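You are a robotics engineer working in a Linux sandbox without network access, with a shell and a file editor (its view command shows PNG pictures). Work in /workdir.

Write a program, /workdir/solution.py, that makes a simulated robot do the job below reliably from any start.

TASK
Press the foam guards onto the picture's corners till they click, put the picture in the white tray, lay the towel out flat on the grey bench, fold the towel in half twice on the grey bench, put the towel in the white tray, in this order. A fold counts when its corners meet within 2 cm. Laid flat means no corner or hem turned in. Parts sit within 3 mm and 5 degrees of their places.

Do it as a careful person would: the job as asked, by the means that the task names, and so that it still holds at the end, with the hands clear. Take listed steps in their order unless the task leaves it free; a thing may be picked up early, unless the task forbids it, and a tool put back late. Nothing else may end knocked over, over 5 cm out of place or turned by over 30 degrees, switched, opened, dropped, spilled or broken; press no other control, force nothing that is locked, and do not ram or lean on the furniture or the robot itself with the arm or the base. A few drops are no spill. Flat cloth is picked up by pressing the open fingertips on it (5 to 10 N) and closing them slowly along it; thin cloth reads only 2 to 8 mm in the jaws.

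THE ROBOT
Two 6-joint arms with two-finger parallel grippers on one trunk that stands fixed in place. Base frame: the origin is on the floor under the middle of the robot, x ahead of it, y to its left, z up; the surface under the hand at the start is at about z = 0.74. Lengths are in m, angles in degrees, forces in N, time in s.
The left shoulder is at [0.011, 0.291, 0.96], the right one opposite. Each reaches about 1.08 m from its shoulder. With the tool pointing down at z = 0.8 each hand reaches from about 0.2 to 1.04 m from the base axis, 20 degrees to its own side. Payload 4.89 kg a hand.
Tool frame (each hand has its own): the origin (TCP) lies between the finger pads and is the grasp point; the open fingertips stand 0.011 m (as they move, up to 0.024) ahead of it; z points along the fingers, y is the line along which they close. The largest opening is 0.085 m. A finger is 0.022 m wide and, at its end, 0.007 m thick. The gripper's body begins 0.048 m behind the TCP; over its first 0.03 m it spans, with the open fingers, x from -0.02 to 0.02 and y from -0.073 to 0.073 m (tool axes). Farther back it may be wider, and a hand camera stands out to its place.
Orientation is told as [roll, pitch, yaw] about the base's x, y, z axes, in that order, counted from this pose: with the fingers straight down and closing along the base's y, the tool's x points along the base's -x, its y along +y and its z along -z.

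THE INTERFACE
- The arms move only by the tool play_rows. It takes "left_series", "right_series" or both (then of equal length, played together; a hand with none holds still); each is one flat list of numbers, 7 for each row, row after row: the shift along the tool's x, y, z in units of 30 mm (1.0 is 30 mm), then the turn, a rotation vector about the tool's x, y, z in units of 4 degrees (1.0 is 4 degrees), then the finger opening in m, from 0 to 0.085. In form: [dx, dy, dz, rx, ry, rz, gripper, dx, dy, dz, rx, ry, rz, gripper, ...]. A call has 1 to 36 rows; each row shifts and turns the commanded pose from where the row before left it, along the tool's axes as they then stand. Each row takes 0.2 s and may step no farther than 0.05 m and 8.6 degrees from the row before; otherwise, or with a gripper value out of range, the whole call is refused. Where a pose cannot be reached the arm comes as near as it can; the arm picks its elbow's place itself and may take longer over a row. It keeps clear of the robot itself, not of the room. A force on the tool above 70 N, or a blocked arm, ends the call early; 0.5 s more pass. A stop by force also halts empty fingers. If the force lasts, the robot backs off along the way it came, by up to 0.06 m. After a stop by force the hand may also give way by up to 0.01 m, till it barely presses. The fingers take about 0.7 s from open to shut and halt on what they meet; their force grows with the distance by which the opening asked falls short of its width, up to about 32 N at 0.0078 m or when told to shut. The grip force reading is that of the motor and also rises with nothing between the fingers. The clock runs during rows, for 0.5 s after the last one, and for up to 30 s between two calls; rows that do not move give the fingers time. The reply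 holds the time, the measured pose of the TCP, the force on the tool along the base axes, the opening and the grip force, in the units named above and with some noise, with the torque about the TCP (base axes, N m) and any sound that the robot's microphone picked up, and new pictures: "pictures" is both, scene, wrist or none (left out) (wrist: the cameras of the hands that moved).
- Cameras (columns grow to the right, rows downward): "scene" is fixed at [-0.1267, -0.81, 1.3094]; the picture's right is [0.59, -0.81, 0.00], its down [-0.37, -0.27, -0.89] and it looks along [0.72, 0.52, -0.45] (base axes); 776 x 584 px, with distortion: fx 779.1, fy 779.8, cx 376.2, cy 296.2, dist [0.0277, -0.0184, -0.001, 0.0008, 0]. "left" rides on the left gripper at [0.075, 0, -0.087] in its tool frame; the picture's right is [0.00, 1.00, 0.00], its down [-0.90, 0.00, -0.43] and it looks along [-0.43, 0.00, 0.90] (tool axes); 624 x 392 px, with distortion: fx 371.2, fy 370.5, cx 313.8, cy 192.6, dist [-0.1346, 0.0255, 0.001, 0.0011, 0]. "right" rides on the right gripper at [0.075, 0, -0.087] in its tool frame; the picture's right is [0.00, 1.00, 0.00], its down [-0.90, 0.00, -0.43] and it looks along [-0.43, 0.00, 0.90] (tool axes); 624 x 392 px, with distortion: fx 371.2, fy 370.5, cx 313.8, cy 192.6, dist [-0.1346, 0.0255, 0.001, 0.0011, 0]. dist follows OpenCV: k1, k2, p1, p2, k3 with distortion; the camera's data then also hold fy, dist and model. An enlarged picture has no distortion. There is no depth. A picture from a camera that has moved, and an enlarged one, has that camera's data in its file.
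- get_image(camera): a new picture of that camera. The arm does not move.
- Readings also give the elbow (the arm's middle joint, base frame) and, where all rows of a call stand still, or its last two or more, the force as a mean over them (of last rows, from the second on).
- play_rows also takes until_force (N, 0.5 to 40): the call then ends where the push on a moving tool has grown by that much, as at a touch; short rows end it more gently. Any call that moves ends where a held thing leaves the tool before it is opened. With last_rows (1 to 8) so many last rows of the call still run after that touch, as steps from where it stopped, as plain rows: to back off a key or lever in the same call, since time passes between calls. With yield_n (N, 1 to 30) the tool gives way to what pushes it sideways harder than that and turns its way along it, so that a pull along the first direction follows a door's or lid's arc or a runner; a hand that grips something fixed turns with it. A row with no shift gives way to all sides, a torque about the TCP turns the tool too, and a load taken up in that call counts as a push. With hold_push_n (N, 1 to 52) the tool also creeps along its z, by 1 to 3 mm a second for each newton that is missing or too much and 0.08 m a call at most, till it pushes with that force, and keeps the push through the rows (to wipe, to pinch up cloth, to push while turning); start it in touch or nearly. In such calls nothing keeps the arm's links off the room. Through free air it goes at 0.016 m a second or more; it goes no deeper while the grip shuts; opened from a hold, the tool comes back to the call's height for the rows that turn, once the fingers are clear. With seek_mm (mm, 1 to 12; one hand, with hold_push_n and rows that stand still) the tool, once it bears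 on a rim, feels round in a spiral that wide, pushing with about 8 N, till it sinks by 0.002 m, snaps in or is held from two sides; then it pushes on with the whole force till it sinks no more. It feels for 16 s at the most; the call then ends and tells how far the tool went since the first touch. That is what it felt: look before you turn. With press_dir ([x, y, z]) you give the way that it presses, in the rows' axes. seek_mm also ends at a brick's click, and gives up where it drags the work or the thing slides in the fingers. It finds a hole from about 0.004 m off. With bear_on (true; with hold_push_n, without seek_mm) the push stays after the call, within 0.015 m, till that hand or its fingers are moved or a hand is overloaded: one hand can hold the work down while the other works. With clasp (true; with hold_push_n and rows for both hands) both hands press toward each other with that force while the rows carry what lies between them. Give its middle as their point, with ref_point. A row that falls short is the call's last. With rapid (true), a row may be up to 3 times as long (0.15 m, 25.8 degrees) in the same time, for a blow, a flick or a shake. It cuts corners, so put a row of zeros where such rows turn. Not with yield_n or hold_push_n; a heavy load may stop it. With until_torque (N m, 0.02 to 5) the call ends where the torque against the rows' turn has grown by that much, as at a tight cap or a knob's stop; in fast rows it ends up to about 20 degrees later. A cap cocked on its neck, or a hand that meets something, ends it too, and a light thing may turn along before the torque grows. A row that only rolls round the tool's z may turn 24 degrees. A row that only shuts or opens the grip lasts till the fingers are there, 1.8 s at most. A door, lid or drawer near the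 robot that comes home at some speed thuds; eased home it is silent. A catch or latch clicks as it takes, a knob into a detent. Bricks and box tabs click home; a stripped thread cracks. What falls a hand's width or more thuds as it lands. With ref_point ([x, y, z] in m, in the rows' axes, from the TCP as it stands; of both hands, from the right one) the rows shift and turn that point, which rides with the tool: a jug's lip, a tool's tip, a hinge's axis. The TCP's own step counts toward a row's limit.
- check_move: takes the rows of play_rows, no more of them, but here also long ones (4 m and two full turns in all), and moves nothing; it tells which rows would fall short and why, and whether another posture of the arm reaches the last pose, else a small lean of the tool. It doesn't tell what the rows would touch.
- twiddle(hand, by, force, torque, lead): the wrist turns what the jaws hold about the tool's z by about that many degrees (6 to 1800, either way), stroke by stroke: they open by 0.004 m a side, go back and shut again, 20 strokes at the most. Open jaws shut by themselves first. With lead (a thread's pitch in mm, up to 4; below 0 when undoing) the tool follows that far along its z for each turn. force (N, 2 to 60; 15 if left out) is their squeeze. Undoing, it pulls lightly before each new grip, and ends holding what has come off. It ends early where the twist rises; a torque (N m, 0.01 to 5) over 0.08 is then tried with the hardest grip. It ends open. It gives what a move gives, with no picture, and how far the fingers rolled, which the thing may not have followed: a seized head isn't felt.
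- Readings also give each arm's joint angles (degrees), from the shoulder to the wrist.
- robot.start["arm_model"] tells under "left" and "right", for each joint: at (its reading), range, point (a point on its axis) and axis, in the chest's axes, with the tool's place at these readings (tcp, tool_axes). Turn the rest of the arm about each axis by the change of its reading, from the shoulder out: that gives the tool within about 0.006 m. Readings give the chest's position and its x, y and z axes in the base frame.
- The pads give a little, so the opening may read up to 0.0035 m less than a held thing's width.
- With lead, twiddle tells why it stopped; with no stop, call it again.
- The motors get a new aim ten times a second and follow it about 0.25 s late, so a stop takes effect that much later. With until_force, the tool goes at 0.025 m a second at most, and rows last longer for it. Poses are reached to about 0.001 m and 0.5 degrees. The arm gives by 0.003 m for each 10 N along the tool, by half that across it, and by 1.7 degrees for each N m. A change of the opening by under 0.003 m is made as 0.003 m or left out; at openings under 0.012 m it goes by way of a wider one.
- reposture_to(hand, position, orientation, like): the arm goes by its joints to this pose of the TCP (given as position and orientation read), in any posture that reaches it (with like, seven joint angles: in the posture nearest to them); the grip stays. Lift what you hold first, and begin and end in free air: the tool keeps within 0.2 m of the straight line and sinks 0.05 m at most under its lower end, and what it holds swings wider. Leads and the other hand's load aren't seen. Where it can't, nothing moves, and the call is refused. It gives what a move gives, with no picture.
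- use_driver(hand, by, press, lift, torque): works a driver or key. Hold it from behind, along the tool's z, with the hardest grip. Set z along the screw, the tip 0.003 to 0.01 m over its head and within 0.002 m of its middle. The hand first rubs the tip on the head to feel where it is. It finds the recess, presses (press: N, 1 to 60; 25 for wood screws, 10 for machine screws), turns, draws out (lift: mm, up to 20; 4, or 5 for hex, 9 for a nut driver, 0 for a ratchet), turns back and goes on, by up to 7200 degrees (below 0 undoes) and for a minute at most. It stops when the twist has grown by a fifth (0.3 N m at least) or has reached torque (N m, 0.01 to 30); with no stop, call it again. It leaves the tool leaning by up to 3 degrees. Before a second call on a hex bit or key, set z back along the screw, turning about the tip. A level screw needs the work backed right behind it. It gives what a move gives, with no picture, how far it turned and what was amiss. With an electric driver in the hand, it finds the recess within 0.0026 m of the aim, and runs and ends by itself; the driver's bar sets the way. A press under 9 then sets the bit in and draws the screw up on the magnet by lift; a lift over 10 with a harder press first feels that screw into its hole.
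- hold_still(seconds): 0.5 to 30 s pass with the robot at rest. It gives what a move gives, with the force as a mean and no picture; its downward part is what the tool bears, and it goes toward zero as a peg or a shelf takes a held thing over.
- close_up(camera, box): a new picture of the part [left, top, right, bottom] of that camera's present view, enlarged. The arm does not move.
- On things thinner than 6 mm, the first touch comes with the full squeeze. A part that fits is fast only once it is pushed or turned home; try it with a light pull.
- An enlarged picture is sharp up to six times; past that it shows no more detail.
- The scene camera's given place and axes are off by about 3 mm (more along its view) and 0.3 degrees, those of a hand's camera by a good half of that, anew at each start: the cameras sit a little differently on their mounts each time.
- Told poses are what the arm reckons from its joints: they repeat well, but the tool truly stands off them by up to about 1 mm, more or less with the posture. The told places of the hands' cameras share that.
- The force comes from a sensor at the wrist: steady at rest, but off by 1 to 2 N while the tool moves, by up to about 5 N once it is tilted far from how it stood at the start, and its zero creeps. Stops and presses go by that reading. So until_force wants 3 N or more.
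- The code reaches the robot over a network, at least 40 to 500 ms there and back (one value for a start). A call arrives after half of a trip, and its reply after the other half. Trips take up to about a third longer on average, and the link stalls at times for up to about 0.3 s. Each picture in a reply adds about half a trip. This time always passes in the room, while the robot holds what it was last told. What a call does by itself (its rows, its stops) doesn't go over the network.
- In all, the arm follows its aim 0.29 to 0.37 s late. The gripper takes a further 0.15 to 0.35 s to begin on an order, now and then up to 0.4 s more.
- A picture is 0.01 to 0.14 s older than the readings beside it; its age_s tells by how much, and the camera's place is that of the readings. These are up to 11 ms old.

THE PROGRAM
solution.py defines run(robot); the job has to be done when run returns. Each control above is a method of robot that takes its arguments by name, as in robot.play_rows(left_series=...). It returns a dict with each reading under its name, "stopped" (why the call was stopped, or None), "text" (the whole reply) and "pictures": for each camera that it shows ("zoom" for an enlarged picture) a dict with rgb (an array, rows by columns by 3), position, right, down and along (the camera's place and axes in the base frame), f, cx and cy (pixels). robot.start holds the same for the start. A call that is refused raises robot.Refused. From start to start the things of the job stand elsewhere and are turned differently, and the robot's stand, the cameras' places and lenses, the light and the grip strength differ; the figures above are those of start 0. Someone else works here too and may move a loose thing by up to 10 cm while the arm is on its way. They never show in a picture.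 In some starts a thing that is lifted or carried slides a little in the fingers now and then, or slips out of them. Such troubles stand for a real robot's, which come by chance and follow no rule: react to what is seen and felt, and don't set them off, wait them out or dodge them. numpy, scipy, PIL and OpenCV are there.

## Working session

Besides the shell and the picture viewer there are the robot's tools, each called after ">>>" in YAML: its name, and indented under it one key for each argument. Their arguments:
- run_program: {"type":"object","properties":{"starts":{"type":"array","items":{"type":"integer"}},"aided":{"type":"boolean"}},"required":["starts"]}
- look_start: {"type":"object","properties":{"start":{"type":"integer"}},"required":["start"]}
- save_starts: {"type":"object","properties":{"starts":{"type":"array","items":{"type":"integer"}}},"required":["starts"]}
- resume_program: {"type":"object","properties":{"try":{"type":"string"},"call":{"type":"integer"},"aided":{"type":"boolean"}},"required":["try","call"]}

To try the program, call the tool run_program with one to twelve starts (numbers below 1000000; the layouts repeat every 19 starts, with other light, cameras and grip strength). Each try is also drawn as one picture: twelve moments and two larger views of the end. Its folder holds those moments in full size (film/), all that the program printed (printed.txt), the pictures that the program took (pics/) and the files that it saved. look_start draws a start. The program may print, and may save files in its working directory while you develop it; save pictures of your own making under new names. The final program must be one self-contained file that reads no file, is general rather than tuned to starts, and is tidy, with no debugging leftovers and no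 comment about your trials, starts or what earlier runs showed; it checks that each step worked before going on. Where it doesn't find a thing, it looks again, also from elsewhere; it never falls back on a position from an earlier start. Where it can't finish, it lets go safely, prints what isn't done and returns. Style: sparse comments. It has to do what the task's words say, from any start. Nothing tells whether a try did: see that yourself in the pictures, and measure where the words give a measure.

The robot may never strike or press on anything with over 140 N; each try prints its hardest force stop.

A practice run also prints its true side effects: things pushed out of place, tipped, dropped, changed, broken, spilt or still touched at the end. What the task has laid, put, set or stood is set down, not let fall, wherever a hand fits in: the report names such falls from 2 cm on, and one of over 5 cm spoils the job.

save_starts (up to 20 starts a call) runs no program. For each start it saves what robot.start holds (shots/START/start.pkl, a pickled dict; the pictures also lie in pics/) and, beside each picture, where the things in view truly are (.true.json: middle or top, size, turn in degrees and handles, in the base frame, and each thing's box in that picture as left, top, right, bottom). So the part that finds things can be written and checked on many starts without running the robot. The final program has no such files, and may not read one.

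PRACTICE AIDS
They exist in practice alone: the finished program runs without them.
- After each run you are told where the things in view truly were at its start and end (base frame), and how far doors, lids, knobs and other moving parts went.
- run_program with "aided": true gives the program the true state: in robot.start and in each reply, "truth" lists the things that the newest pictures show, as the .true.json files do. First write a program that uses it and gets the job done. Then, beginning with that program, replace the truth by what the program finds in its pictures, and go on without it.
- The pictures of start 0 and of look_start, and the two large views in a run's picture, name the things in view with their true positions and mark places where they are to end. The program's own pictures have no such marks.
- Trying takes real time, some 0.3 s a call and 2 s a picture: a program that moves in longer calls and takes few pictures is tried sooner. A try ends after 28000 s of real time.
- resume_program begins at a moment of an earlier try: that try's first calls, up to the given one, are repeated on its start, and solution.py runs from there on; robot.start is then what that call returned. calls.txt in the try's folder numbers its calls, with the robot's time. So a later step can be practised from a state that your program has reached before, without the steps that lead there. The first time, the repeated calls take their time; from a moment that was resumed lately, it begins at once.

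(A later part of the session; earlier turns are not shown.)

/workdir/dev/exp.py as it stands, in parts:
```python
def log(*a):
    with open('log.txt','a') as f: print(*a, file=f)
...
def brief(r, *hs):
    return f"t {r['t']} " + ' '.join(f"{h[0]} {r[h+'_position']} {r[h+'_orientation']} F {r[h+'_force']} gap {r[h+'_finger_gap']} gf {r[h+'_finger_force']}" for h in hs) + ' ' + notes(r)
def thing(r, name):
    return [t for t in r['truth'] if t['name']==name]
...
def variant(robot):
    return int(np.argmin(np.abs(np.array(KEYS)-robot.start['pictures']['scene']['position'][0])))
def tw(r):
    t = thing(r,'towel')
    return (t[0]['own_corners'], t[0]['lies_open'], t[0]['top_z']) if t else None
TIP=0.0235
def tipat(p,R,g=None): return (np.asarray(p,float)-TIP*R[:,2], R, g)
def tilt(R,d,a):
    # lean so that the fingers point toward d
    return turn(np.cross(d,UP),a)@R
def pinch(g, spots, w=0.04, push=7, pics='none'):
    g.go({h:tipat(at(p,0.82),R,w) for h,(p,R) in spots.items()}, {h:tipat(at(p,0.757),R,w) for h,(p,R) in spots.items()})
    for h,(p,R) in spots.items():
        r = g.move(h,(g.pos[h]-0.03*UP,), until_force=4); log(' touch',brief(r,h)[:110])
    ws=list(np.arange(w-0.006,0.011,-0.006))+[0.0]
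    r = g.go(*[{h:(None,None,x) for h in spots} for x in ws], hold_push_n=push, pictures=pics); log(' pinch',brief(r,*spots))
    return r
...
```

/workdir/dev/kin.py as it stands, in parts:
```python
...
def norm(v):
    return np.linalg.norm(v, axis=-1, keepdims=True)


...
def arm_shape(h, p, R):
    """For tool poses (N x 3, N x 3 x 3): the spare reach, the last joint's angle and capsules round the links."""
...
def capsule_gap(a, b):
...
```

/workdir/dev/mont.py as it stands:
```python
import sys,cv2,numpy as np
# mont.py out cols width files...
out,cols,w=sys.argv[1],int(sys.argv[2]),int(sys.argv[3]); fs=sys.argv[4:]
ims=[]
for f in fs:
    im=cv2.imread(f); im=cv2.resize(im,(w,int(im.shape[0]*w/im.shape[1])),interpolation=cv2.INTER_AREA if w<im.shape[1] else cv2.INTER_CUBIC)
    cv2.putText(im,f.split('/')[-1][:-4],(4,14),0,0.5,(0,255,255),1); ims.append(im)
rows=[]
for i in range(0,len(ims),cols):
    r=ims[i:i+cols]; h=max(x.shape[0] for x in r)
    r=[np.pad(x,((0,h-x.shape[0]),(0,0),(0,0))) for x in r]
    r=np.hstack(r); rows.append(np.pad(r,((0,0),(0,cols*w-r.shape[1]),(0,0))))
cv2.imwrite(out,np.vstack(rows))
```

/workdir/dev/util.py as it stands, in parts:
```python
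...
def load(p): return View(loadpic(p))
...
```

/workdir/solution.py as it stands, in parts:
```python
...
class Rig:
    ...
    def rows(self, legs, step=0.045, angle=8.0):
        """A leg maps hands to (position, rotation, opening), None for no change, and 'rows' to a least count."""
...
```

```bash
cd /workdir; cat > dev/base.py <<'EOF'
import math

import cv2
import numpy as np
from scipy.spatial.transform import Rotation as Rot

HOME = np.diag([-1.0, 1.0, -1.0])
X, Y, UP = np.eye(3)
OPEN = 0.085
HANDS = ('left', 'right')
SIDE = {'left': 1.0, 'right': -1.0}


def unit(v):
    v = np.asarray(v, float)
    return v / (np.linalg.norm(v) + 1e-12)


def wrap(a, period=360.0):
    return (a + period / 2) % period - period / 2


def heading(a):
    return np.array([math.cos(math.radians(a)), math.sin(math.radians(a)), 0.0])


def bearing(v):
    return math.degrees(math.atan2(v[1], v[0]))


def turn(axis, a):
    return Rot.from_rotvec(unit(axis) * math.radians(a)).as_matrix()


def down(yaw, pitch=0.0, roll=0.0):
    return Rot.from_euler('xyz', [roll, pitch, yaw], degrees=True).as_matrix() @ HOME


def at(p, z):
    return np.array([p[0], p[1], z], float)


def apart(a, b):
    return math.hypot(a[0] - b[0], a[1] - b[1])


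def lean_and_yaw(R):
    axis = np.cross(-UP, R[:, 2])
    lean = unit(axis) * math.atan2(np.linalg.norm(axis), -R[2, 2])
    return lean, bearing(Rot.from_rotvec(-lean).apply(-R[:, 0]))
EOF
sed -i '1,3d' dev/kin.py; head -3 dev/kin.py
cat > dev/rig.py <<'EOF'


class Rig:
    """Plays straight moves for one or both hands and keeps track of the commanded poses."""

    def __init__(self, robot):
        self.robot = robot
        self.last = robot.start
        self.grip = {h: OPEN for h in HANDS}
        self.pos, self.rot = {}, {}
        for h in HANDS:
            self.pos[h], self.rot[h] = self.measured(h)

    def measured(self, h):
        o = self.last[h + '_orientation']
        return np.array(self.last[h + '_position'], float), down(o[2], o[1], o[0])

    def gap(self, h):
        return self.last[h + '_finger_gap']

    def force(self, h):
        return np.array(self.last[h + '_force'], float)

    def follow(self, h, slack):
        p, R = self.measured(h)
        push = -self.force(h) @ R[:, 2]
        if push > 3:
            p = p + 0.0003 * push * R[:, 2]
        if np.linalg.norm(p - self.pos[h]) > slack:
            self.pos[h] = p
        if Rot.from_matrix(R.T @ self.rot[h]).magnitude() > 8 * slack:
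            self.rot[h] = R

    def path(self, legs, step):
        """A leg maps hands to (position, rotation, opening), None for no change, and may give 'rows' and 'step'."""
        hands = [h for h in HANDS if any(h in leg for leg in legs)]
        way = {h: [(self.pos[h], self.rot[h], self.grip[h])] for h in hands}
        for leg in legs:
            n, spans = leg.get('rows', 1), {}
            for h in hands:
                p, R, _ = way[h][-1]
                q, S, grip = (a if b is None else b for a, b in zip(way[h][-1], (*leg.get(h, ()), None, None, None)))
                (lean, yaw), (lean1, yaw1) = lean_and_yaw(R), lean_and_yaw(S)
                roll = np.diff(arm_shape(h, np.array([p, q]), np.array([R, S]))[1])[0]
                spin = wrap(yaw1 - yaw)
                if abs(spin) > 30:
                    spin = roll + wrap(spin - roll)
                spans[h] = (p, q - p, lean, lean1 - lean, yaw, spin, grip)
                angle = math.degrees(np.linalg.norm(lean1 - lean))
                angle = math.sqrt(angle ** 2 + spin ** 2 + angle * abs(spin))
                n = max(n, math.ceil(np.linalg.norm(q - p) / leg.get('step', step)), math.ceil(angle / 8.0))
            for h, (p, dp, lean, dlean, yaw, spin, grip) in spans.items():
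                for t in np.arange(1, n + 1) / n:
                    way[h].append((p + t * dp, Rot.from_rotvec(lean + t * dlean).as_matrix() @ down(yaw + t * spin), grip))
        return way

    def go(self, *legs, step=0.045, pictures='none', **options):
        way = self.path(legs, step)
        total = len(next(iter(way.values()))) - 1
        for i in range(0, total, 36):
            end, series = min(i + 36, total), {}
            for h, poses in way.items():
                series[h + '_series'] = [
                    float(x) for (p, R, _), (q, S, grip) in zip(poses[i:end], poses[i + 1:end + 1])
                    for x in (*(R.T @ (q - p) / 0.03), *(Rot.from_matrix(R.T @ S).as_rotvec(degrees=True) / 4), grip)]
            self.last = self.robot.play_rows(pictures=pictures if end == total else 'none', **series, **options)
            self.cut = bool(self.last['stopped']) or 'out of reach' in self.last['text']
            for h in way:
                self.pos[h], self.rot[h], self.grip[h] = way[h][end]
                self.follow(h, 0.0 if self.cut else 0.001 if 'hold_push_n' in options else 0.002)
            if self.cut:
                break
        return self.last

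    def move(self, h, *way, **options):
        return self.go(*[{h: w} for w in way], **options)
EOF
cat > dev/e9.py <<'EOF'
V=[('M',60,12,0.0,'F2'),('M',60,12,0.05,'H'),('M',60,12,0.10,'F1'),('M',80,14,0.10,'F2'),('M',60,8,0.15,'S'),
   ('C',40,7,(0,60),'F2'),('C',50,10,(-12,60),'H'),('C',50,10,(0,45),'F1'),('A',50,10,(0,0),'F2'),('A',50,10,(0,35),'H'),
   ('S',60,10,0.08,'F2'),('S',80,12,0.08,'F2')]
YC=-0.08
def flat2(g,robot):
    C = np.array(thing(robot.start,'towel')[0]['own_corners']); m = np.array(thing(robot.start,'towel')[0]['centre'])
    e = unit(at(C[2]-C[3],0)); n = np.cross(e, UP)
    if n@(m-C[2])<0: n=-n
    R = down(wrap(bearing(e)-90,180))
    pinch(g,{'left':(C[2]-e*0.022+n*0.010,R),'right':(C[3]+e*0.022+n*0.010,R)})
    def P(x,z,w,a=0,gr=None,**k): return {**{h:tipat([x,YC+SIDE[h]*w/2,z],tilt(down(0),X,a),gr) for h in HANDS},**k}
    g.go({h:(at(g.pos[h],0.95),) for h in HANDS}, P(0.6,1.17,0.18))
    r=g.go(P(0.6,1.17,0.27), until_force=3); log('taut',brief(r,*HANDS))
    w=g.pos['left'][1]-g.pos['right'][1]-0.003
    r=g.go(P(0.92,1.17,w,45,step=0.03),dict(P(0.92,1.17,w,45),rows=4),P(0.47,0.79,w,0,step=0.025),P(0.41,0.752,w,0,step=0.02),P(0.41,0.752,w,0,0.04,rows=3),P(0.40,0.85,w,0,0.04))
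def look(g,c,z=1.0):
    r=g.go({'left':(np.array([0.45,0.25,1.0]),None,0.085),'right':(at(c,z),down(0,20),0.085)},pictures='wrist'); return np.array(tw(r)[0]),tw(r)
def lay(g,hs,Rs,offs,start,d,L,extra,zend=0.754,tag=''):
    # offs: each hand's offset from the middle; the hands swing round on an arc
    mid=np.mean([g.pos[h] for h in hs],0); top=0.74+L+0.02; legs=[{h:(at(g.pos[h],top+TIP),) for h in hs}|{'step':0.03}]
    a=wrap(bearing(offs[hs[0]])-bearing(g.pos[hs[0]]-mid)) if len(hs)>1 else 0
    for t in (0.2,0.4,0.6,0.8,1.0):
        T=turn(UP,a*(t-1)); legs.append({h:(at(mid+(start-mid)*t+T@offs[h],top+TIP),T@Rs[h]) for h in hs}|{'step':0.03})
    def P(s,z,**k): return {h:tipat(at(start+d*s+offs[h],z),Rs[h]) for h in hs}|k
    g.go(*legs,P(0,top,rows=3))
    r=g.go(P(0.03,top-0.05,step=0.02),P(0.03+extra/2,top-0.05,step=0.02),P(L-0.02+extra,0.78,step=0.02),P(L+0.03+extra,zend,step=0.015)); log(' held'+tag,brief(r,*hs))
    g.go({h:(None,None,0.04) for h in hs}|{'rows':3},{h:(g.pos[h]+0.03*UP+0.01*d,) for h in hs}|{'step':0.015},{h:(at(g.pos[h],0.9),) for h in hs})
def spread(C): return 'SPREAD %.0f'%(1000*max(np.linalg.norm(a-b) for a in C for b in C)),((C-C.mean(0))*1000).round().astype(int).tolist()
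def run(robot):
    g = Rig(robot); v=variant(robot); kind,w,push,par,carry=V[v]; log('V',v,V[v]); w/=1000
    B=thing(robot.start,'picture board')[0]; p=np.array(B['centre'])-0.055*heading(B['yaw']+90); R=down(wrap(B['yaw'],180))
    g.move('left',(at(p,0.85),R),(at(p,0.775),)); g.move('left',(at(p,0.755),),until_force=4)
    g.go({'left':(),'rows':4},{'left':(g.pos['left']+0.22*Y,)},step=0.025,hold_push_n=8+v); log(brief(g.last,'left'))
    r=g.move('left',(at(g.pos['left'],0.95),),pictures='wrist'); log('BOARD',B['centre'],B['yaw'],[(t['centre'],t['yaw']) for t in thing(r,'picture board')])
    flat2(g,robot)
    C,t=look(g,[0.6,YC],1.1); log('FLAT',t)
    ex=[0,0.04,0.08][v%3]
    if kind!='S':
        ml,mr=(C[1]+C[2])/2,(C[0]+C[3])/2; e=unit(at(ml-mr,0)); R=down(bearing(e)-180)
        pinch(g,{'left':(ml-e*0.015,R),'right':(mr+e*0.015,R)})
        sep=apart(g.pos['left'],g.pos['right'])-0.002
        lay(g,HANDS,{h:down(0) for h in HANDS},{'left':-X*sep/2,'right':X*sep/2},np.array([0.63,YC+0.12+ex,0]),-Y,0.21,ex)
        C,t=look(g,[0.6,YC]); log('FOLD1',ex,t[1:], 'ERR',((C[1]-C[2])*1000).round(),((C[0]-C[3])*1000).round())
        A=(C[1]+C[2])/2; B=(C[0]+C[3])/2; m=(A+B)/2; u=unit(at(B-A,0)); e=np.cross(UP,u); y=bearing(e)
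        if kind=='M':
            Rs={'left':down(y-180),'right':down(y)}
            pinch(g,{'left':(m-e*0.022,Rs['left']),'right':(m-e*0.178,Rs['right'])},w,push)
            sep=apart(g.pos['left'],g.pos['right'])-0.002
            lay(g,HANDS,{'left':down(-90),'right':down(90)},{h:SIDE[h]*Y*sep/2 for h in HANDS},np.array([0.68+par,YC,0]),-X,0.15,par,0.762)
        else:
            a0,a1=par
            if kind=='C':
                R0={h:down(y+90) for h in HANDS}; ins=0.010; b=w/2+0.002
                g.go({'left':(np.array([0.6,0.1,0.95]),down(-150)),'right':(np.array([0.7,-0.2,0.95]),down(150))})
            else: R0={'left':down(y-180),'right':down(y)}; ins=0.0; b=0.016
            S={'left':B-u*ins-e*b,'right':B-u*ins-e*(0.205-b)}
            pinch(g,{h:(S[h],tilt(R0[h],u,a0)) for h in HANDS},w,push)
            l=apart(A,B)/2-ins; inward=0.004
            def P(s,z,a,gr=None,**k): return {h:tipat(at(S[h]-u*(l+s)-SIDE[h]*e*inward,0.746+z),tilt(R0[h],u,a),gr) for h in HANDS}|k
            end=l-0.022
            r=g.go(P(-l+0.03,0.035,a0),P(-0.03,0.09,a0*0.6+a1*0.4),P(0.03,0.085,a0*0.3+a1*0.7),P(end-0.025,0.04,a1),P(end,0.016+(0.006 if kind=='A' and a1 else 0),a1,step=0.012),step=0.02,pictures='scene'); log(' held',brief(r,*HANDS),tw(r))
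            g.go({h:(None,None,0.035) for h in HANDS}|{'rows':3},{h:(g.pos[h]-0.04*g.rot[h][:,2]-0.01*u,) for h in HANDS}|{'step':0.015},{h:(at(g.pos[h],0.9),R0[h]) for h in HANDS})
    else:
        ml,mr=(C[2]+C[3])/2,(C[0]+C[1])/2; e=unit(at(mr-ml,0)); R=down(bearing(e))
        g.go({'left':(at(ml,0.92),R)})
        pinch(g,{'left':(ml+e*0.015,R),'right':(mr-e*0.015,R)})
        sep=apart(g.pos['left'],g.pos['right'])-0.002
        lay(g,HANDS,{h:down(0) for h in HANDS},{'left':-X*sep/2,'right':X*sep/2},np.array([0.63,YC+0.10+ex,0]),-Y,0.15,ex)
        C,t=look(g,[0.6,YC],1.1); log('FOLD1',ex,t[1:], 'ERR',((C[1]-C[0])*1000).round(),((C[2]-C[3])*1000).round())
        A=(C[2]+C[3])/2; B=(C[0]+C[1])/2; u=unit(at(B-A,0)); e=np.cross(UP,u)
        pinch(g,{'right':((A+B)/2-e*0.07,down(bearing(e)))},w,push)
        lay(g,['right'],{'right':down(90)},{'right':0*X},np.array([0.75+par,YC,0]),-X,0.21,par,0.762)
    C,t=look(g,[0.58,YC],0.98); log('FOLD2',t[1:],*spread(C))
    c=C.mean(0); La,Lb=(0.145,0.205) if kind!='S' else (0.205,0.145)
    f=X if kind in 'CA' else -X
    n={'F2':f,'S':-f,'H':Y,'F1':-Y}[carry]; mid=c+f*La/2-Y*Lb/2; L=La if carry in('F2','S') else Lb
    pinch(g,{'right':(mid+n*(L/2-0.022),down(wrap(bearing(n)+90-15,180)+15))},0.055,8)
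    lay(g,['right'],{'right':g.rot['right']},{'right':0*X},np.array([0.6,YC,0])-n*(L/2+0.04),n,L-0.015,0.0,0.764)
    C,t=look(g,[0.58,YC],0.98); log('MOVED',t[1:],*spread(C))
EOF
cat dev/base.py dev/cam.py dev/kin.py dev/rig.py dev/exp.py dev/e9.py > solution.py
cat > dev/fake.py <<'EOF'
# dry run against a kinematic stand-in for the robot
import pickle,sys,numpy as np,importlib.util,os,json
os.chdir('/tmp')
spec=importlib.util.spec_from_file_location('sol','/workdir/solution.py'); S=importlib.util.module_from_spec(spec); spec.loader.exec_module(S)
from scipy.spatial.transform import Rotation as Rot
class Fake:
    def __init__(s,n,towels):
        s.start=pickle.load(open(f'/workdir/shots/{n}/start.pkl','rb')); T=[]
        for f in('scene','left','right'): T+=json.load(open(f'/workdir/shots/{n}/pics/000_{f}.true.json'))['things']
        s.start['truth']=T; s.st=dict(s.start); s.t=0; s.towels=list(towels); s.n=0
        s.p={h:np.array(s.start[h+'_position']) for h in S.HANDS}; s.R={h:S.down(*s.start[h+'_orientation'][::-1]) for h in S.HANDS}
    def play_rows(s,pictures='none',**k):
        s.n+=1; rows={h:np.reshape(k[h+'_series'],(-1,7)) for h in S.HANDS if h+'_series' in k}; bad=set()
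        for i in range(len(next(iter(rows.values())))):
            L={}
            for h in S.HANDS:
                if h in rows:
                    r=rows[h][i]; assert np.linalg.norm(r[:3])*.03<=.05 and np.linalg.norm(r[3:6])*4<=8.6,(r)
                    s.p[h]=s.p[h]+s.R[h]@r[:3]*.03; s.R[h]=s.R[h]@Rot.from_rotvec(r[3:6]*4,degrees=True).as_matrix()
                    if 'until_force' in k: s.p[h][2]=max(s.p[h][2],0.766)
                sp,roll,L[h]=S.arm_shape(h,s.p[h][None],s.R[h][None])
                if sp[0]<0: bad.add(h+' reach')
                if abs(roll[0])>175: bad.add(h+' roll')
                if min(S.capsule_gap(a,b)[0] for a in L[h][:2] for b in L[h][4:])<0.07: bad.add(h+' own')
            if min(S.capsule_gap(a,b)[0] for a in L['left'] for b in L['right'])<0.0: bad.add('arms')
            s.t+=0.2
        s.t+=0.5
        if bad: print('  call',s.n,bad,s.p['left'].round(2),s.p['right'].round(2))
        o=dict(s.st,t=round(s.t,1),stopped=None,text='')
        for h in S.HANDS:
            o[h+'_position']=s.p[h].round(4).tolist(); o[h+'_orientation']=Rot.from_matrix(s.R[h]@S.HOME).as_euler('xyz',degrees=True).round(1).tolist()
        if pictures=='wrist' and len(rows)==2 and s.towels: o['truth']=[dict(name='towel',own_corners=s.towels.pop(0),lies_open=1,top_z=0)]
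        return o
EOF
cat > /tmp/t.py <<'EOF'
exec(open('/workdir/dev/fake.py').read())
z=0.743
for v in range(12):
    S.variant=lambda r:v; print(v)
    flat=[[0.82,-0.23,z],[0.82,0.07,z],[0.40,0.07,z],[0.40,-0.23,z]]
    f1=[[0.78,0.02,z],[0.48,0.02,z],[0.48,0.02,z],[0.78,0.02,z]] if v<10 else [[0.84,0,z],[0.84,0,z],[0.42,0,z],[0.42,0,z]]
    f2=[[0.48 if 5<=v<10 else 0.66,0.02,z]]*4
    f=Fake(9,[flat,f1,f2,f2]); S.run(f); print('  t',round(f.t))
EOF
python3 /tmp/t.py
```

```text
def norm(v):
    return np.linalg.norm(v, axis=-1, keepdims=True)

0
  t 90
1
  t 88
2
  call 18 {'right reach'} [0.5  0.12 0.99] [0.76 0.12 0.99]
  t 90
3
  t 92
4
  t 93
5
  call 18 {'right reach'} [0.5  0.12 0.99] [0.76 0.12 0.99]
  t 94
6
  t 92
7
  t 92
8
  call 18 {'right reach'} [0.5  0.12 0.99] [0.76 0.12 0.99]
  t 88
9
  t 86
10
  call 19 {'right reach'} [0.44 0.06 0.93] [0.82 0.06 0.93]
  t 92
11
  call 19 {'right reach'} [0.44 0.1  0.93] [0.82 0.1  0.93]
  call 20 {'right reach'} [ 0.44 -0.16  0.78] [ 0.82 -0.16  0.78]
  t 94
```

```bash
cd /workdir; sed -i 's/np.array(\[0.63,YC+0.12+ex,0\])/np.array([0.60,YC+0.12+ex*0.7,0])/; s/np.array(\[0.63,YC+0.10+ex,0\])/np.array([0.59,YC+0.06+ex*0.5,0])/' dev/e9.py; cat dev/base.py dev/cam.py dev/kin.py dev/rig.py dev/exp.py dev/e9.py > solution.py; python3 /tmp/t.py | grep call
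```

```text
(no output)
```

>>> run_program:
  starts: [9,28,47,66,85,104,123,142,161,180,199,218]
  aided: true

```text
start 9: the program ran to its end; ended at 145 s after 36 calls; force stops 0; side effects: none; picture: runs/010_start9/film.png
truly, at the start (base frame, m): corner guard middle [0.774, 0.004, 0.763], turned 96.0 degrees; corner guard middle [0.699, -0.004, 0.763], turned 96.0 degrees; corner guard middle [0.764, 0.103, 0.763], turned 96.0 degrees; corner guard middle [0.688, 0.095, 0.763], turned 96.0 degrees; picture middle [0.566, 0.032, 0.764], turned 96.0 degrees; white tray top [0.516, -0.661, 0.744], turned -94.0 degrees; towel middle [0.536, -0.218, 0.761], its own corners [[0.495, -0.244, 0.743], [0.578, -0.324, 0.743], [0.561, -0.082, 0.743], [0.383, -0.206, 0.743]], 29% lying open; grey bench top [0.72, -0.32, 0.74], turned -90.0 degrees; picture board middle [0.644, 0.04, 0.749], turned 96.0 degrees; white tray middle [0.516, -0.661, 0.767], turned -94.0 degrees
truly, at the end (base frame, m): corner guard middle [0.745, 0.0, 0.763], turned 88.0 degrees; corner guard middle [0.698, 0.008, 0.763], turned 87.0 degrees; corner guard middle [0.79, 0.17, 0.758], turned 13.0 degrees; corner guard middle [0.687, 0.101, 0.763], turned 93.0 degrees; picture middle [0.522, 0.05, 0.769], turned 59.0 degrees; towel middle [0.62, -0.074, 0.77], its own corners [[0.669, 0.031, 0.768], [0.606, -0.063, 0.758], [0.613, -0.01, 0.757], [0.656, 0.022, 0.757]], 21% lying open; grey bench top [0.72, -0.32, 0.74], turned -90.0 degrees; picture board middle [0.641, 0.048, 0.749], turned 93.0 degrees

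start 28: the program ran to its end; ended at 153 s after 36 calls; force stops 0; side effects: none; picture: runs/010_start28/film.png
truly, at the start (base frame, m): corner guard middle [0.774, 0.004, 0.763], turned 96.0 degrees; corner guard middle [0.699, -0.004, 0.763], turned 96.0 degrees; corner guard middle [0.764, 0.104, 0.763], turned 96.0 degrees; corner guard middle [0.688, 0.096, 0.763], turned 96.0 degrees; picture middle [0.566, 0.032, 0.764], turned 96.0 degrees; white tray top [0.516, -0.66, 0.744], turned -94.0 degrees; towel middle [0.536, -0.218, 0.761], its own corners [[0.495, -0.244, 0.743], [0.578, -0.324, 0.743], [0.562, -0.082, 0.743], [0.383, -0.206, 0.743]], 29% lying open; grey bench top [0.72, -0.32, 0.74], turned -90.0 degrees; picture board middle [0.644, 0.04, 0.749], turned 96.0 degrees; white tray middle [0.516, -0.66, 0.767], turned -94.0 degrees
truly, at the end (base frame, m): corner guard middle [0.702, 0.034, 0.763], turned 95.0 degrees; corner guard middle [0.654, 0.032, 0.763], turned 95.0 degrees; corner guard middle [0.762, 0.203, 0.758], turned -3.0 degrees; corner guard middle [0.652, 0.132, 0.763], turned 94.0 degrees; picture middle [0.527, 0.074, 0.764], turned 94.0 degrees; towel middle [0.618, -0.091, 0.765], its own corners [[0.63, -0.137, 0.748], [0.561, -0.155, 0.744], [0.516, -0.071, 0.747], [0.609, -0.144, 0.758]], 25% lying open; grey bench top [0.72, -0.32, 0.74], turned -90.0 degrees; picture board middle [0.606, 0.078, 0.749], turned 94.0 degrees

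start 47: the program ran to its end; ended at 125 s after 37 calls; force stops 0; side effects: none; picture: runs/010_start47/film.png
truly, at the start (base frame, m): corner guard middle [0.774, 0.004, 0.763], turned 96.0 degrees; corner guard middle [0.699, -0.004, 0.763], turned 96.0 degrees; corner guard middle [0.764, 0.103, 0.763], turned 96.0 degrees; corner guard middle [0.688, 0.095, 0.763], turned 96.0 degrees; picture middle [0.566, 0.032, 0.764], turned 96.0 degrees; white tray top [0.516, -0.661, 0.744], turned -94.0 degrees; towel middle [0.536, -0.218, 0.761], its own corners [[0.495, -0.244, 0.743], [0.578, -0.324, 0.743], [0.561, -0.082, 0.743], [0.383, -0.206, 0.743]], 29% lying open; grey bench top [0.72, -0.32, 0.74], turned -90.0 degrees; picture board middle [0.644, 0.04, 0.749], turned 96.0 degrees; white tray middle [0.516, -0.661, 0.767], turned -94.0 degrees
truly, at the end (base frame, m): corner guard middle [0.728, -0.002, 0.763], turned 96.0 degrees; corner guard middle [0.678, -0.013, 0.763], turned 104.0 degrees; corner guard middle [0.777, 0.186, 0.756], turned 7.0 degrees; corner guard middle [0.673, 0.093, 0.763], turned 95.0 degrees; picture middle [0.545, 0.027, 0.767], turned 91.0 degrees; towel middle [0.589, -0.029, 0.783], its own corners [[0.7, -0.063, 0.758], [0.648, -0.004, 0.812], [0.552, 0.073, 0.765], [0.657, -0.072, 0.743]], 24% lying open; grey bench top [0.72, -0.32, 0.74], turned -90.0 degrees; picture board middle [0.628, 0.038, 0.749], turned 95.0 degrees

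start 66: the program ran to its end; ended at 133 s after 36 calls; force stops 0; side effects: none; picture: runs/010_start66/film.png
truly, at the start (base frame, m): corner guard middle [0.774, 0.004, 0.763], turned 96.0 degrees; corner guard middle [0.699, -0.004, 0.763], turned 96.0 degrees; corner guard middle [0.764, 0.104, 0.763], turned 96.0 degrees; corner guard middle [0.688, 0.096, 0.763], turned 96.0 degrees; picture middle [0.566, 0.032, 0.764], turned 96.0 degrees; white tray top [0.516, -0.66, 0.744], turned -94.0 degrees; towel middle [0.536, -0.218, 0.761], its own corners [[0.495, -0.244, 0.743], [0.578, -0.324, 0.743], [0.562, -0.082, 0.743], [0.383, -0.206, 0.743]], 29% lying open; grey bench top [0.72, -0.32, 0.74], turned -90.0 degrees; picture board middle [0.644, 0.04, 0.749], turned 96.0 degrees; white tray middle [0.516, -0.66, 0.767], turned -94.0 degrees
truly, at the end (base frame, m): corner guard middle [0.719, -0.01, 0.763], turned 96.0 degrees; corner guard middle [0.671, -0.01, 0.763], turned 96.0 degrees; corner guard middle [0.771, 0.171, 0.757], turned -2.0 degrees; corner guard middle [0.665, 0.092, 0.763], turned 95.0 degrees; picture middle [0.541, 0.031, 0.764], turned 95.0 degrees; towel middle [0.624, -0.087, 0.761], its own corners [[0.69, -0.124, 0.743], [0.78, 0.017, 0.757], [0.398, -0.055, 0.745], [0.65, -0.123, 0.743]], 47% lying open; grey bench top [0.72, -0.32, 0.74], turned -90.0 degrees; picture board middle [0.62, 0.037, 0.749], turned 95.0 degrees

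start 85: the program ran to its end; ended at 138 s after 36 calls; force stops 0; side effects: none; picture: runs/010_start85/film.png
truly, at the start (base frame, m): corner guard middle [0.774, 0.004, 0.763], turned 96.0 degrees; corner guard middle [0.699, -0.004, 0.763], turned 96.0 degrees; corner guard middle [0.764, 0.103, 0.763], turned 96.0 degrees; corner guard middle [0.688, 0.095, 0.763], turned 96.0 degrees; picture middle [0.566, 0.032, 0.764], turned 96.0 degrees; white tray top [0.516, -0.661, 0.744], turned -94.0 degrees; towel middle [0.536, -0.218, 0.761], its own corners [[0.495, -0.244, 0.743], [0.578, -0.324, 0.743], [0.561, -0.082, 0.743], [0.383, -0.206, 0.743]], 29% lying open; grey bench top [0.72, -0.32, 0.74], turned -90.0 degrees; picture board middle [0.644, 0.04, 0.749], turned 96.0 degrees; white tray middle [0.516, -0.661, 0.767], turned -94.0 degrees
truly, at the end (base frame, m): corner guard middle [0.736, 0.013, 0.763], turned 93.0 degrees; corner guard middle [0.681, 0.004, 0.763], turned 121.0 degrees; corner guard middle [0.792, 0.171, 0.758], turned 20.0 degrees; corner guard middle [0.693, 0.1, 0.763], turned 93.0 degrees; picture middle [0.564, 0.042, 0.769], turned 89.0 degrees; white tray top [0.516, -0.661, 0.744], turned -94.0 degrees; towel middle [0.593, -0.036, 0.789], its own corners [[0.637, -0.06, 0.785], [0.669, 0.008, 0.785], [0.724, -0.017, 0.757], [0.596, -0.022, 0.804]], 21% lying open; grey bench top [0.72, -0.32, 0.74], turned -90.0 degrees; picture board middle [0.646, 0.047, 0.749], turned 93.0 degrees

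start 104: the program ran to its end; ended at 119 s after 37 calls; force stops 1, the hardest at 97 N; side effects: none; picture: runs/010_start104/film.png
truly, at the start (base frame, m): corner guard middle [0.774, 0.004, 0.763], turned 96.0 degrees; corner guard middle [0.699, -0.004, 0.763], turned 96.0 degrees; corner guard middle [0.764, 0.104, 0.763], turned 96.0 degrees; corner guard middle [0.688, 0.096, 0.763], turned 96.0 degrees; picture middle [0.566, 0.032, 0.764], turned 96.0 degrees; white tray top [0.516, -0.66, 0.744], turned -94.0 degrees; towel middle [0.536, -0.218, 0.761], its own corners [[0.495, -0.244, 0.743], [0.578, -0.324, 0.743], [0.562, -0.082, 0.743], [0.383, -0.206, 0.743]], 29% lying open; grey bench top [0.72, -0.32, 0.74], turned -90.0 degrees; picture board middle [0.644, 0.04, 0.749], turned 96.0 degrees; white tray middle [0.516, -0.66, 0.767], turned -94.0 degrees
truly, at the end (base frame, m): corner guard middle [0.744, 0.008, 0.763], turned 92.0 degrees; corner guard middle [0.693, 0.001, 0.763], turned 100.0 degrees; corner guard middle [0.781, 0.2, 0.749], turned 2.0 degrees; corner guard middle [0.691, 0.103, 0.763], turned 93.0 degrees; picture middle [0.573, 0.043, 0.767], turned 87.0 degrees; towel middle [0.611, -0.093, 0.766], its own corners [[0.655, -0.138, 0.774], [0.765, -0.042, 0.76], [0.453, -0.107, 0.744], [0.655, -0.089, 0.772]], 27% lying open; picture board middle [0.644, 0.051, 0.749], turned 93.0 degrees

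start 123: the program ran to its end; ended at 145 s after 36 calls; force stops 0; side effects: none; picture: runs/010_start123/film.png
truly, at the start (base frame, m): corner guard middle [0.774, 0.004, 0.763], turned 96.0 degrees; corner guard middle [0.699, -0.004, 0.763], turned 96.0 degrees; corner guard middle [0.764, 0.103, 0.763], turned 96.0 degrees; corner guard middle [0.688, 0.095, 0.763], turned 96.0 degrees; picture middle [0.566, 0.032, 0.764], turned 96.0 degrees; white tray top [0.516, -0.661, 0.744], turned -94.0 degrees; towel middle [0.536, -0.218, 0.761], its own corners [[0.495, -0.244, 0.743], [0.578, -0.324, 0.743], [0.561, -0.082, 0.743], [0.383, -0.206, 0.743]], 29% lying open; grey bench top [0.72, -0.32, 0.74], turned -90.0 degrees; picture board middle [0.644, 0.04, 0.749], turned 96.0 degrees; white tray middle [0.516, -0.661, 0.767], turned -94.0 degrees
truly, at the end (base frame, m): corner guard middle [0.745, 0.025, 0.778], turned -115.0 degrees; corner guard middle [0.665, 0.088, 0.763], turned 94.0 degrees; corner guard middle [0.793, 0.205, 0.763], turned 19.0 degrees; corner guard middle [0.69, 0.15, 0.763], turned 90.0 degrees; picture middle [0.575, 0.102, 0.767], turned 90.0 degrees; towel middle [0.583, -0.076, 0.762], its own corners [[0.655, 0.047, 0.793], [0.623, -0.111, 0.743], [0.623, -0.128, 0.743], [0.662, 0.034, 0.784]], 27% lying open; picture board middle [0.639, 0.102, 0.749], turned 90.0 degrees

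start 142: the program ran to its end; ended at 141 s after 37 calls; force stops 0; side effects: none; picture: runs/010_start142/film.png
truly, at the start (base frame, m): corner guard middle [0.774, 0.004, 0.763], turned 96.0 degrees; corner guard middle [0.699, -0.004, 0.763], turned 96.0 degrees; corner guard middle [0.764, 0.104, 0.763], turned 96.0 degrees; corner guard middle [0.688, 0.096, 0.763], turned 96.0 degrees; picture middle [0.566, 0.032, 0.764], turned 96.0 degrees; white tray top [0.516, -0.66, 0.744], turned -94.0 degrees; towel middle [0.536, -0.218, 0.761], its own corners [[0.495, -0.244, 0.743], [0.578, -0.324, 0.743], [0.562, -0.082, 0.743], [0.383, -0.206, 0.743]], 29% lying open; grey bench top [0.72, -0.32, 0.74], turned -90.0 degrees; picture board middle [0.644, 0.04, 0.749], turned 96.0 degrees; white tray middle [0.516, -0.66, 0.767], turned -94.0 degrees
truly, at the end (base frame, m): corner guard middle [0.734, 0.01, 0.763], turned 95.0 degrees; corner guard middle [0.686, 0.012, 0.763], turned 95.0 degrees; corner guard middle [0.782, 0.181, 0.759], turned 9.0 degrees; corner guard middle [0.683, 0.112, 0.763], turned 93.0 degrees; picture middle [0.562, 0.055, 0.767], turned 91.0 degrees; towel middle [0.625, -0.061, 0.767], its own corners [[0.67, -0.094, 0.745], [0.782, -0.024, 0.769], [0.427, -0.048, 0.743], [0.634, -0.091, 0.767]], 37% lying open; grey bench top [0.72, -0.32, 0.74], turned -90.0 degrees; picture board middle [0.636, 0.06, 0.749], turned 93.0 degrees

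start 161: the program ran to its end; ended at 132 s after 35 calls; force stops 0; side effects: none; picture: runs/010_start161/film.png
truly, at the start (base frame, m): corner guard middle [0.774, 0.004, 0.763], turned 96.0 degrees; corner guard middle [0.699, -0.004, 0.763], turned 96.0 degrees; corner guard middle [0.764, 0.104, 0.763], turned 96.0 degrees; corner guard middle [0.688, 0.096, 0.763], turned 96.0 degrees; picture middle [0.566, 0.032, 0.764], turned 96.0 degrees; white tray top [0.516, -0.66, 0.744], turned -94.0 degrees; towel middle [0.536, -0.218, 0.761], its own corners [[0.495, -0.244, 0.743], [0.578, -0.324, 0.743], [0.562, -0.082, 0.743], [0.383, -0.206, 0.743]], 29% lying open; grey bench top [0.72, -0.32, 0.74], turned -90.0 degrees; picture board middle [0.644, 0.04, 0.749], turned 96.0 degrees; white tray middle [0.516, -0.66, 0.767], turned -94.0 degrees
truly, at the end (base frame, m): corner guard middle [0.738, -0.004, 0.763], turned 93.0 degrees; corner guard middle [0.689, -0.006, 0.763], turned 94.0 degrees; corner guard middle [0.782, 0.172, 0.758], turned 8.0 degrees; corner guard middle [0.687, 0.101, 0.763], turned 92.0 degrees; picture middle [0.566, 0.041, 0.767], turned 89.0 degrees; white tray top [0.516, -0.66, 0.744], turned -94.0 degrees; towel middle [0.601, -0.087, 0.769], its own corners [[0.505, -0.077, 0.782], [0.498, -0.081, 0.758], [0.538, -0.082, 0.743], [0.526, -0.077, 0.807]], 22% lying open; grey bench top [0.72, -0.32, 0.74], turned -90.0 degrees; picture board middle [0.639, 0.047, 0.749], turned 93.0 degrees

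start 180: the program ran to its end; ended at 124 s after 35 calls; force stops 0; side effects: none; picture: runs/010_start180/film.png
truly, at the start (base frame, m): corner guard middle [0.774, 0.004, 0.763], turned 96.0 degrees; corner guard middle [0.699, -0.004, 0.763], turned 96.0 degrees; corner guard middle [0.764, 0.103, 0.763], turned 96.0 degrees; corner guard middle [0.688, 0.095, 0.763], turned 96.0 degrees; picture middle [0.566, 0.032, 0.764], turned 96.0 degrees; white tray top [0.516, -0.661, 0.744], turned -94.0 degrees; towel middle [0.536, -0.218, 0.761], its own corners [[0.495, -0.244, 0.743], [0.578, -0.324, 0.743], [0.561, -0.082, 0.743], [0.383, -0.206, 0.743]], 29% lying open; grey bench top [0.72, -0.32, 0.74], turned -90.0 degrees; picture board middle [0.644, 0.04, 0.749], turned 96.0 degrees; white tray middle [0.516, -0.661, 0.767], turned -94.0 degrees
truly, at the end (base frame, m): corner guard middle [0.759, 0.049, 0.763], turned 120.0 degrees; corner guard middle [0.677, 0.052, 0.763], turned 91.0 degrees; corner guard middle [0.796, 0.206, 0.758], turned 21.0 degrees; corner guard middle [0.709, 0.138, 0.763], turned 85.0 degrees; picture middle [0.567, 0.081, 0.764], turned 93.0 degrees; towel middle [0.596, -0.057, 0.764], its own corners [[0.528, 0.036, 0.787], [0.495, 0.014, 0.788], [0.503, 0.007, 0.777], [0.546, 0.042, 0.792]], 27% lying open; grey bench top [0.72, -0.32, 0.74], turned -90.0 degrees; picture board middle [0.645, 0.084, 0.749], turned 93.0 degrees

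start 199: the program ran to its end; ended at 130 s after 36 calls; force stops 0; side effects: none; picture: runs/010_start199/film.png
truly, at the start (base frame, m): corner guard middle [0.774, 0.004, 0.763], turned 96.0 degrees; corner guard middle [0.699, -0.004, 0.763], turned 96.0 degrees; corner guard middle [0.764, 0.103, 0.763], turned 96.0 degrees; corner guard middle [0.688, 0.095, 0.763], turned 96.0 degrees; picture middle [0.566, 0.032, 0.764], turned 96.0 degrees; white tray top [0.516, -0.661, 0.744], turned -94.0 degrees; towel middle [0.536, -0.218, 0.761], its own corners [[0.495, -0.244, 0.743], [0.578, -0.324, 0.743], [0.561, -0.082, 0.743], [0.383, -0.206, 0.743]], 29% lying open; grey bench top [0.72, -0.32, 0.74], turned -90.0 degrees; picture board middle [0.644, 0.04, 0.749], turned 96.0 degrees; white tray middle [0.516, -0.661, 0.767], turned -94.0 degrees
truly, at the end (base frame, m): corner guard middle [0.745, -0.002, 0.763], turned 96.0 degrees; corner guard middle [0.695, -0.004, 0.763], turned 93.0 degrees; corner guard middle [0.786, 0.19, 0.756], turned 8.0 degrees; corner guard middle [0.691, 0.097, 0.763], turned 93.0 degrees; picture middle [0.564, 0.034, 0.764], turned 95.0 degrees; white tray top [0.516, -0.661, 0.744], turned -94.0 degrees; towel middle [0.592, -0.064, 0.773], its own corners [[0.701, -0.073, 0.767], [0.707, -0.064, 0.777], [0.713, -0.106, 0.743], [0.705, -0.061, 0.757]], 23% lying open; grey bench top [0.72, -0.32, 0.74], turned -90.0 degrees; picture board middle [0.642, 0.042, 0.749], turned 96.0 degrees

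start 218: the program ran to its end; ended at 136 s after 36 calls; force stops 0; side effects: none; picture: runs/010_start218/film.png
truly, at the start (base frame, m): corner guard middle [0.774, 0.004, 0.763], turned 96.0 degrees; corner guard middle [0.699, -0.004, 0.763], turned 96.0 degrees; corner guard middle [0.764, 0.104, 0.763], turned 96.0 degrees; corner guard middle [0.688, 0.096, 0.763], turned 96.0 degrees; picture middle [0.566, 0.032, 0.764], turned 96.0 degrees; white tray top [0.516, -0.66, 0.744], turned -94.0 degrees; towel middle [0.536, -0.218, 0.761], its own corners [[0.495, -0.244, 0.743], [0.578, -0.324, 0.743], [0.562, -0.082, 0.743], [0.383, -0.206, 0.743]], 29% lying open; grey bench top [0.72, -0.32, 0.74], turned -90.0 degrees; picture board middle [0.644, 0.04, 0.749], turned 96.0 degrees; white tray middle [0.516, -0.66, 0.767], turned -94.0 degrees
truly, at the end (base frame, m): corner guard middle [0.747, 0.002, 0.763], turned 94.0 degrees; corner guard middle [0.697, -0.002, 0.763], turned 95.0 degrees; corner guard middle [0.786, 0.179, 0.757], turned 14.0 degrees; corner guard middle [0.687, 0.097, 0.763], turned 96.0 degrees; picture middle [0.564, 0.035, 0.764], turned 95.0 degrees; towel middle [0.594, -0.066, 0.771], its own corners [[0.701, -0.101, 0.746], [0.706, -0.106, 0.76], [0.671, -0.065, 0.757], [0.707, -0.08, 0.746]], 25% lying open; grey bench top [0.72, -0.32, 0.74], turned -90.0 degrees; picture board middle [0.642, 0.042, 0.749], turned 95.0 degrees
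```

```bash
cd /workdir; for s in 9 28 47 66 85 104 123 142 161 180 199 218; do head -1 runs/010_start$s/log.txt; grep -E "^(FOLD1|FOLD2|MOVED)" runs/010_start$s/log.txt | cut -c1-200; grep -E "^FLAT" runs/010_start$s/log.txt | sed 's/.*\]\], //'; done; grep -h BOARD runs/010_*/log.txt
```

```text
V 0 ('M', 60, 12, 0.0, 'F2')
FOLD1 0 (0.45, 0.797) ERR [-16.  -3.  -7.] [-6.  4.  6.]
FOLD2 (0.24, 0.823) SPREAD 39 [[8, 3, 10], [-22, -1, -14], [4, 1, 0], [8, -2, 5]]
MOVED (0.21, 0.804) SPREAD 114 [[33, 36, 8], [-30, -58, -2], [-23, -5, -3], [20, 27, -3]]
0.95, 0.779)
V 1 ('M', 60, 12, 0.05, 'H')
FOLD1 0.04 (0.43, 0.801) ERR [341.  48.  33.] [13. 40. 15.]
FOLD2 (0.43, 0.791) SPREAD 355 [[61, -12, 3], [118, 62, 20], [-230, 1, -12], [50, -50, -12]]
MOVED (0.25, 0.813) SPREAD 132 [[51, -10, -1], [-18, -28, -5], [-63, 56, -2], [30, -17, 9]]
0.93, 0.779)
V 2 ('M', 60, 12, 0.1, 'F1')
FOLD1 0.08 (0.45, 0.79) ERR [356.  66.  25.] [10.  1. 19.]
FOLD2 (0.24, 0.836) SPREAD 199 [[61, -44, -6], [7, 14, 41], [-88, 88, -6], [19, -58, -28]]
MOVED (0.24, 0.835) SPREAD 201 [[61, -46, -11], [9, 12, 43], [-87, 90, -4], [18, -55, -26]]
0.94, 0.779)
V 3 ('M', 80, 14, 0.1, 'F2')
FOLD1 0 (0.46, 0.79) ERR [364.  58.  14.] [19.  5.  0.]
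FOLD2 (0.46, 0.788) SPREAD 379 [[53, -49, -4], [145, 84, 10], [-228, 17, -3], [31, -51, -4]]
MOVED (0.47, 0.786) SPREAD 389 [[60, -53, -4], [151, 88, 10], [-231, 16, -2], [21, -52, -4]]
0.92, 0.78)
V 4 ('M', 60, 8, 0.15, 'S')
FOLD1 0.04 (0.39, 0.791) ERR [330.   0.  23.] [35.  1. -3.]
FOLD2 (0.21, 0.835) SPREAD 152 [[32, 35, -23], [-3, 0, 3], [55, -40, -10], [-84, 6, 29]]
MOVED (0.21, 0.839) SPREAD 136 [[-20, -37, 2], [12, 31, 2], [67, 6, -26], [-61, 1, 21]]
0.95, 0.779)
V 5 ('C', 40, 7, (0, 60), 'F2')
FOLD1 0.08 (0.45, 0.801) ERR [352.  25.  16.] [82. 45. 23.]
FOLD2 (0.33, 0.82) SPREAD 316 [[53, 4, 19], [120, 8, -7], [-196, 4, -22], [23, -16, 11]]
MOVED (0.27, 0.811) SPREAD 319 [[23, -44, 12], [133, 52, -2], [-179, -13, -18], [23, 5, 10]]
0.95, 0.779)
V 6 ('C', 50, 10, (-12, 60), 'H')
FOLD1 0 (0.47, 0.8) ERR [-8.  2.  2.] [-2. 14. 19.]
FOLD2 (0.46, 0.796) SPREAD 277 [[136, 0, 10], [-140, 5, -5], [-134, 3, -8], [137, -8, 4]]
MOVED (0.27, 0.798) SPREAD 185 [[14, 86, 27], [-18, -72, -23], [-18, -88, -23], [21, 74, 18]]
0.95, 0.779)
V 7 ('C', 50, 10, (0, 45), 'F1')
FOLD1 0.04 (0.43, 0.796) ERR [351.  37.  25.] [24. 33. 10.]
FOLD2 (0.37, 0.814) SPREAD 357 [[42, -30, -11], [154, 40, 13], [-201, 16, -13], [6, -26, 11]]
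MOVED (0.37, 0.813) SPREAD 357 [[42, -30, -11], [154, 40, 13], [-201, 16, -13], [6, -27, 11]]
0.95, 0.78)
V 8 ('A', 50, 10, (0, 0), 'F2')
FOLD1 0.08 (0.48, 0.783) ERR [-6.  2.  5.] [-7.  9.  3.]
FOLD2 (0.26, 0.787) SPREAD 39 [[0, 6, 8], [-13, -1, -4], [-7, 4, -14], [19, -8, 12]]
MOVED (0.22, 0.808) SPREAD 65 [[-12, 2, 10], [-19, -2, -14], [21, -3, -29], [9, 2, 35]]
0.95, 0.779)
V 9 ('A', 50, 10, (0, 35), 'H')
FOLD1 0 (0.47, 0.789) ERR [-8.  1.  6.] [-4.  3.  5.]
FOLD2 (0.26, 0.804) SPREAD 46 [[12, 8, 9], [-17, -6, -12], [-9, -5, -16], [15, 2, 20]]
MOVED (0.27, 0.801) SPREAD 58 [[10, 11, 1], [-23, -11, 2], [-15, -18, -9], [28, 17, 6]]
0.93, 0.781)
V 10 ('S', 60, 10, 0.08, 'F2')
FOLD1 0.04 (0.49, 0.761) ERR [-2. 13.  5.] [-10.  -2.   6.]
FOLD2 (0.25, 0.805) SPREAD 38 [[8, -15, -2], [11, -2, 11], [-14, 16, -3], [-3, 0, -5]]
MOVED (0.23, 0.81) SPREAD 54 [[-6, 3, 6], [0, 12, 16], [6, -30, -18], [-2, 15, -4]]
0.92, 0.781)
V 11 ('S', 80, 12, 0.08, 'F2')
FOLD1 0.08 (0.51, 0.758) ERR [-1. 10.  6.] [-2. 14.  3.]
FOLD2 (0.26, 0.81) SPREAD 50 [[7, -16, -7], [10, -14, 1], [-15, 28, 6], [-2, 3, -1]]
MOVED (0.25, 0.813) SPREAD 54 [[5, -13, -6], [10, -18, 8], [-25, 23, 5], [11, 8, -6]]
0.95, 0.779)
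BOARD [0.644, 0.04, 0.749] 96.0 [([0.644, 0.04, 0.749], 96.0)]
BOARD [0.644, 0.04, 0.749] 96.0 [([0.644, 0.04, 0.749], 96.0)]
BOARD [0.644, 0.04, 0.749] 96.0 [([0.644, 0.04, 0.749], 96.0)]
BOARD [0.644, 0.04, 0.749] 96.0 [([0.644, 0.04, 0.749], 96.0)]
BOARD [0.644, 0.04, 0.749] 96.0 [([0.644, 0.04, 0.749], 96.0)]
BOARD [0.644, 0.04, 0.749] 96.0 [([0.644, 0.04, 0.749], 96.0)]
BOARD [0.644, 0.04, 0.749] 96.0 [([0.644, 0.04, 0.749], 96.0)]
BOARD [0.644, 0.04, 0.749] 96.0 [([0.644, 0.04, 0.749], 96.0)]
BOARD [0.644, 0.04, 0.749] 96.0 [([0.644, 0.04, 0.749], 96.0)]
BOARD [0.644, 0.04, 0.749] 96.0 [([0.644, 0.04, 0.749], 96.0)]
BOARD [0.644, 0.04, 0.749] 96.0 [([0.644, 0.04, 0.749], 96.0)]
BOARD [0.644, 0.04, 0.749] 96.0 [([0.644, 0.04, 0.749], 96.0)]
```

```bash
cd /workdir; for s in 9 104 218; do sed -n 2p runs/010_start$s/log.txt; done; head -8 runs/010_start218/calls.txt | cut -c1-300; ls runs/010_start218/pics | head; python3 dev/mont.py pics/m.png 2 700 $(ls runs/010_start218/pics/*_left.png | sed -n 2p) $(ls runs/010_start218/film/* | sed -n 2p)
```

```text
t 8.2 l [0.6999, 0.266, 0.7548] [-0.1, -0.2, -84.2] F [-0.2, 0.2, 0.1] gap 0.0851 gf 0.0 
t 8.3 l [0.6997, 0.2646, 0.7505] [0.0, -0.3, -83.9] F [-0.3, -5.7, 9.5] gap 0.0855 gf 0.4 
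t 8.7 l [0.7005, 0.2633, 0.7498] [0.1, -0.4, -83.9] F [-1.4, -9.1, 16.3] gap 0.0868 gf 2.9 
1 3.4 s play_rows
2 5.1 s play_rows
3 8.7 s play_rows
4 10.6 s play_rows
5 14.2 s play_rows
6 15.6 s play_rows
7 17.5 s play_rows
8 25.2 s play_rows
000_left.json
000_left.png
000_right.json
000_right.png
000_scene.json
000_scene.png
005_left.json
005_left.png
019_left.json
019_left.png
```

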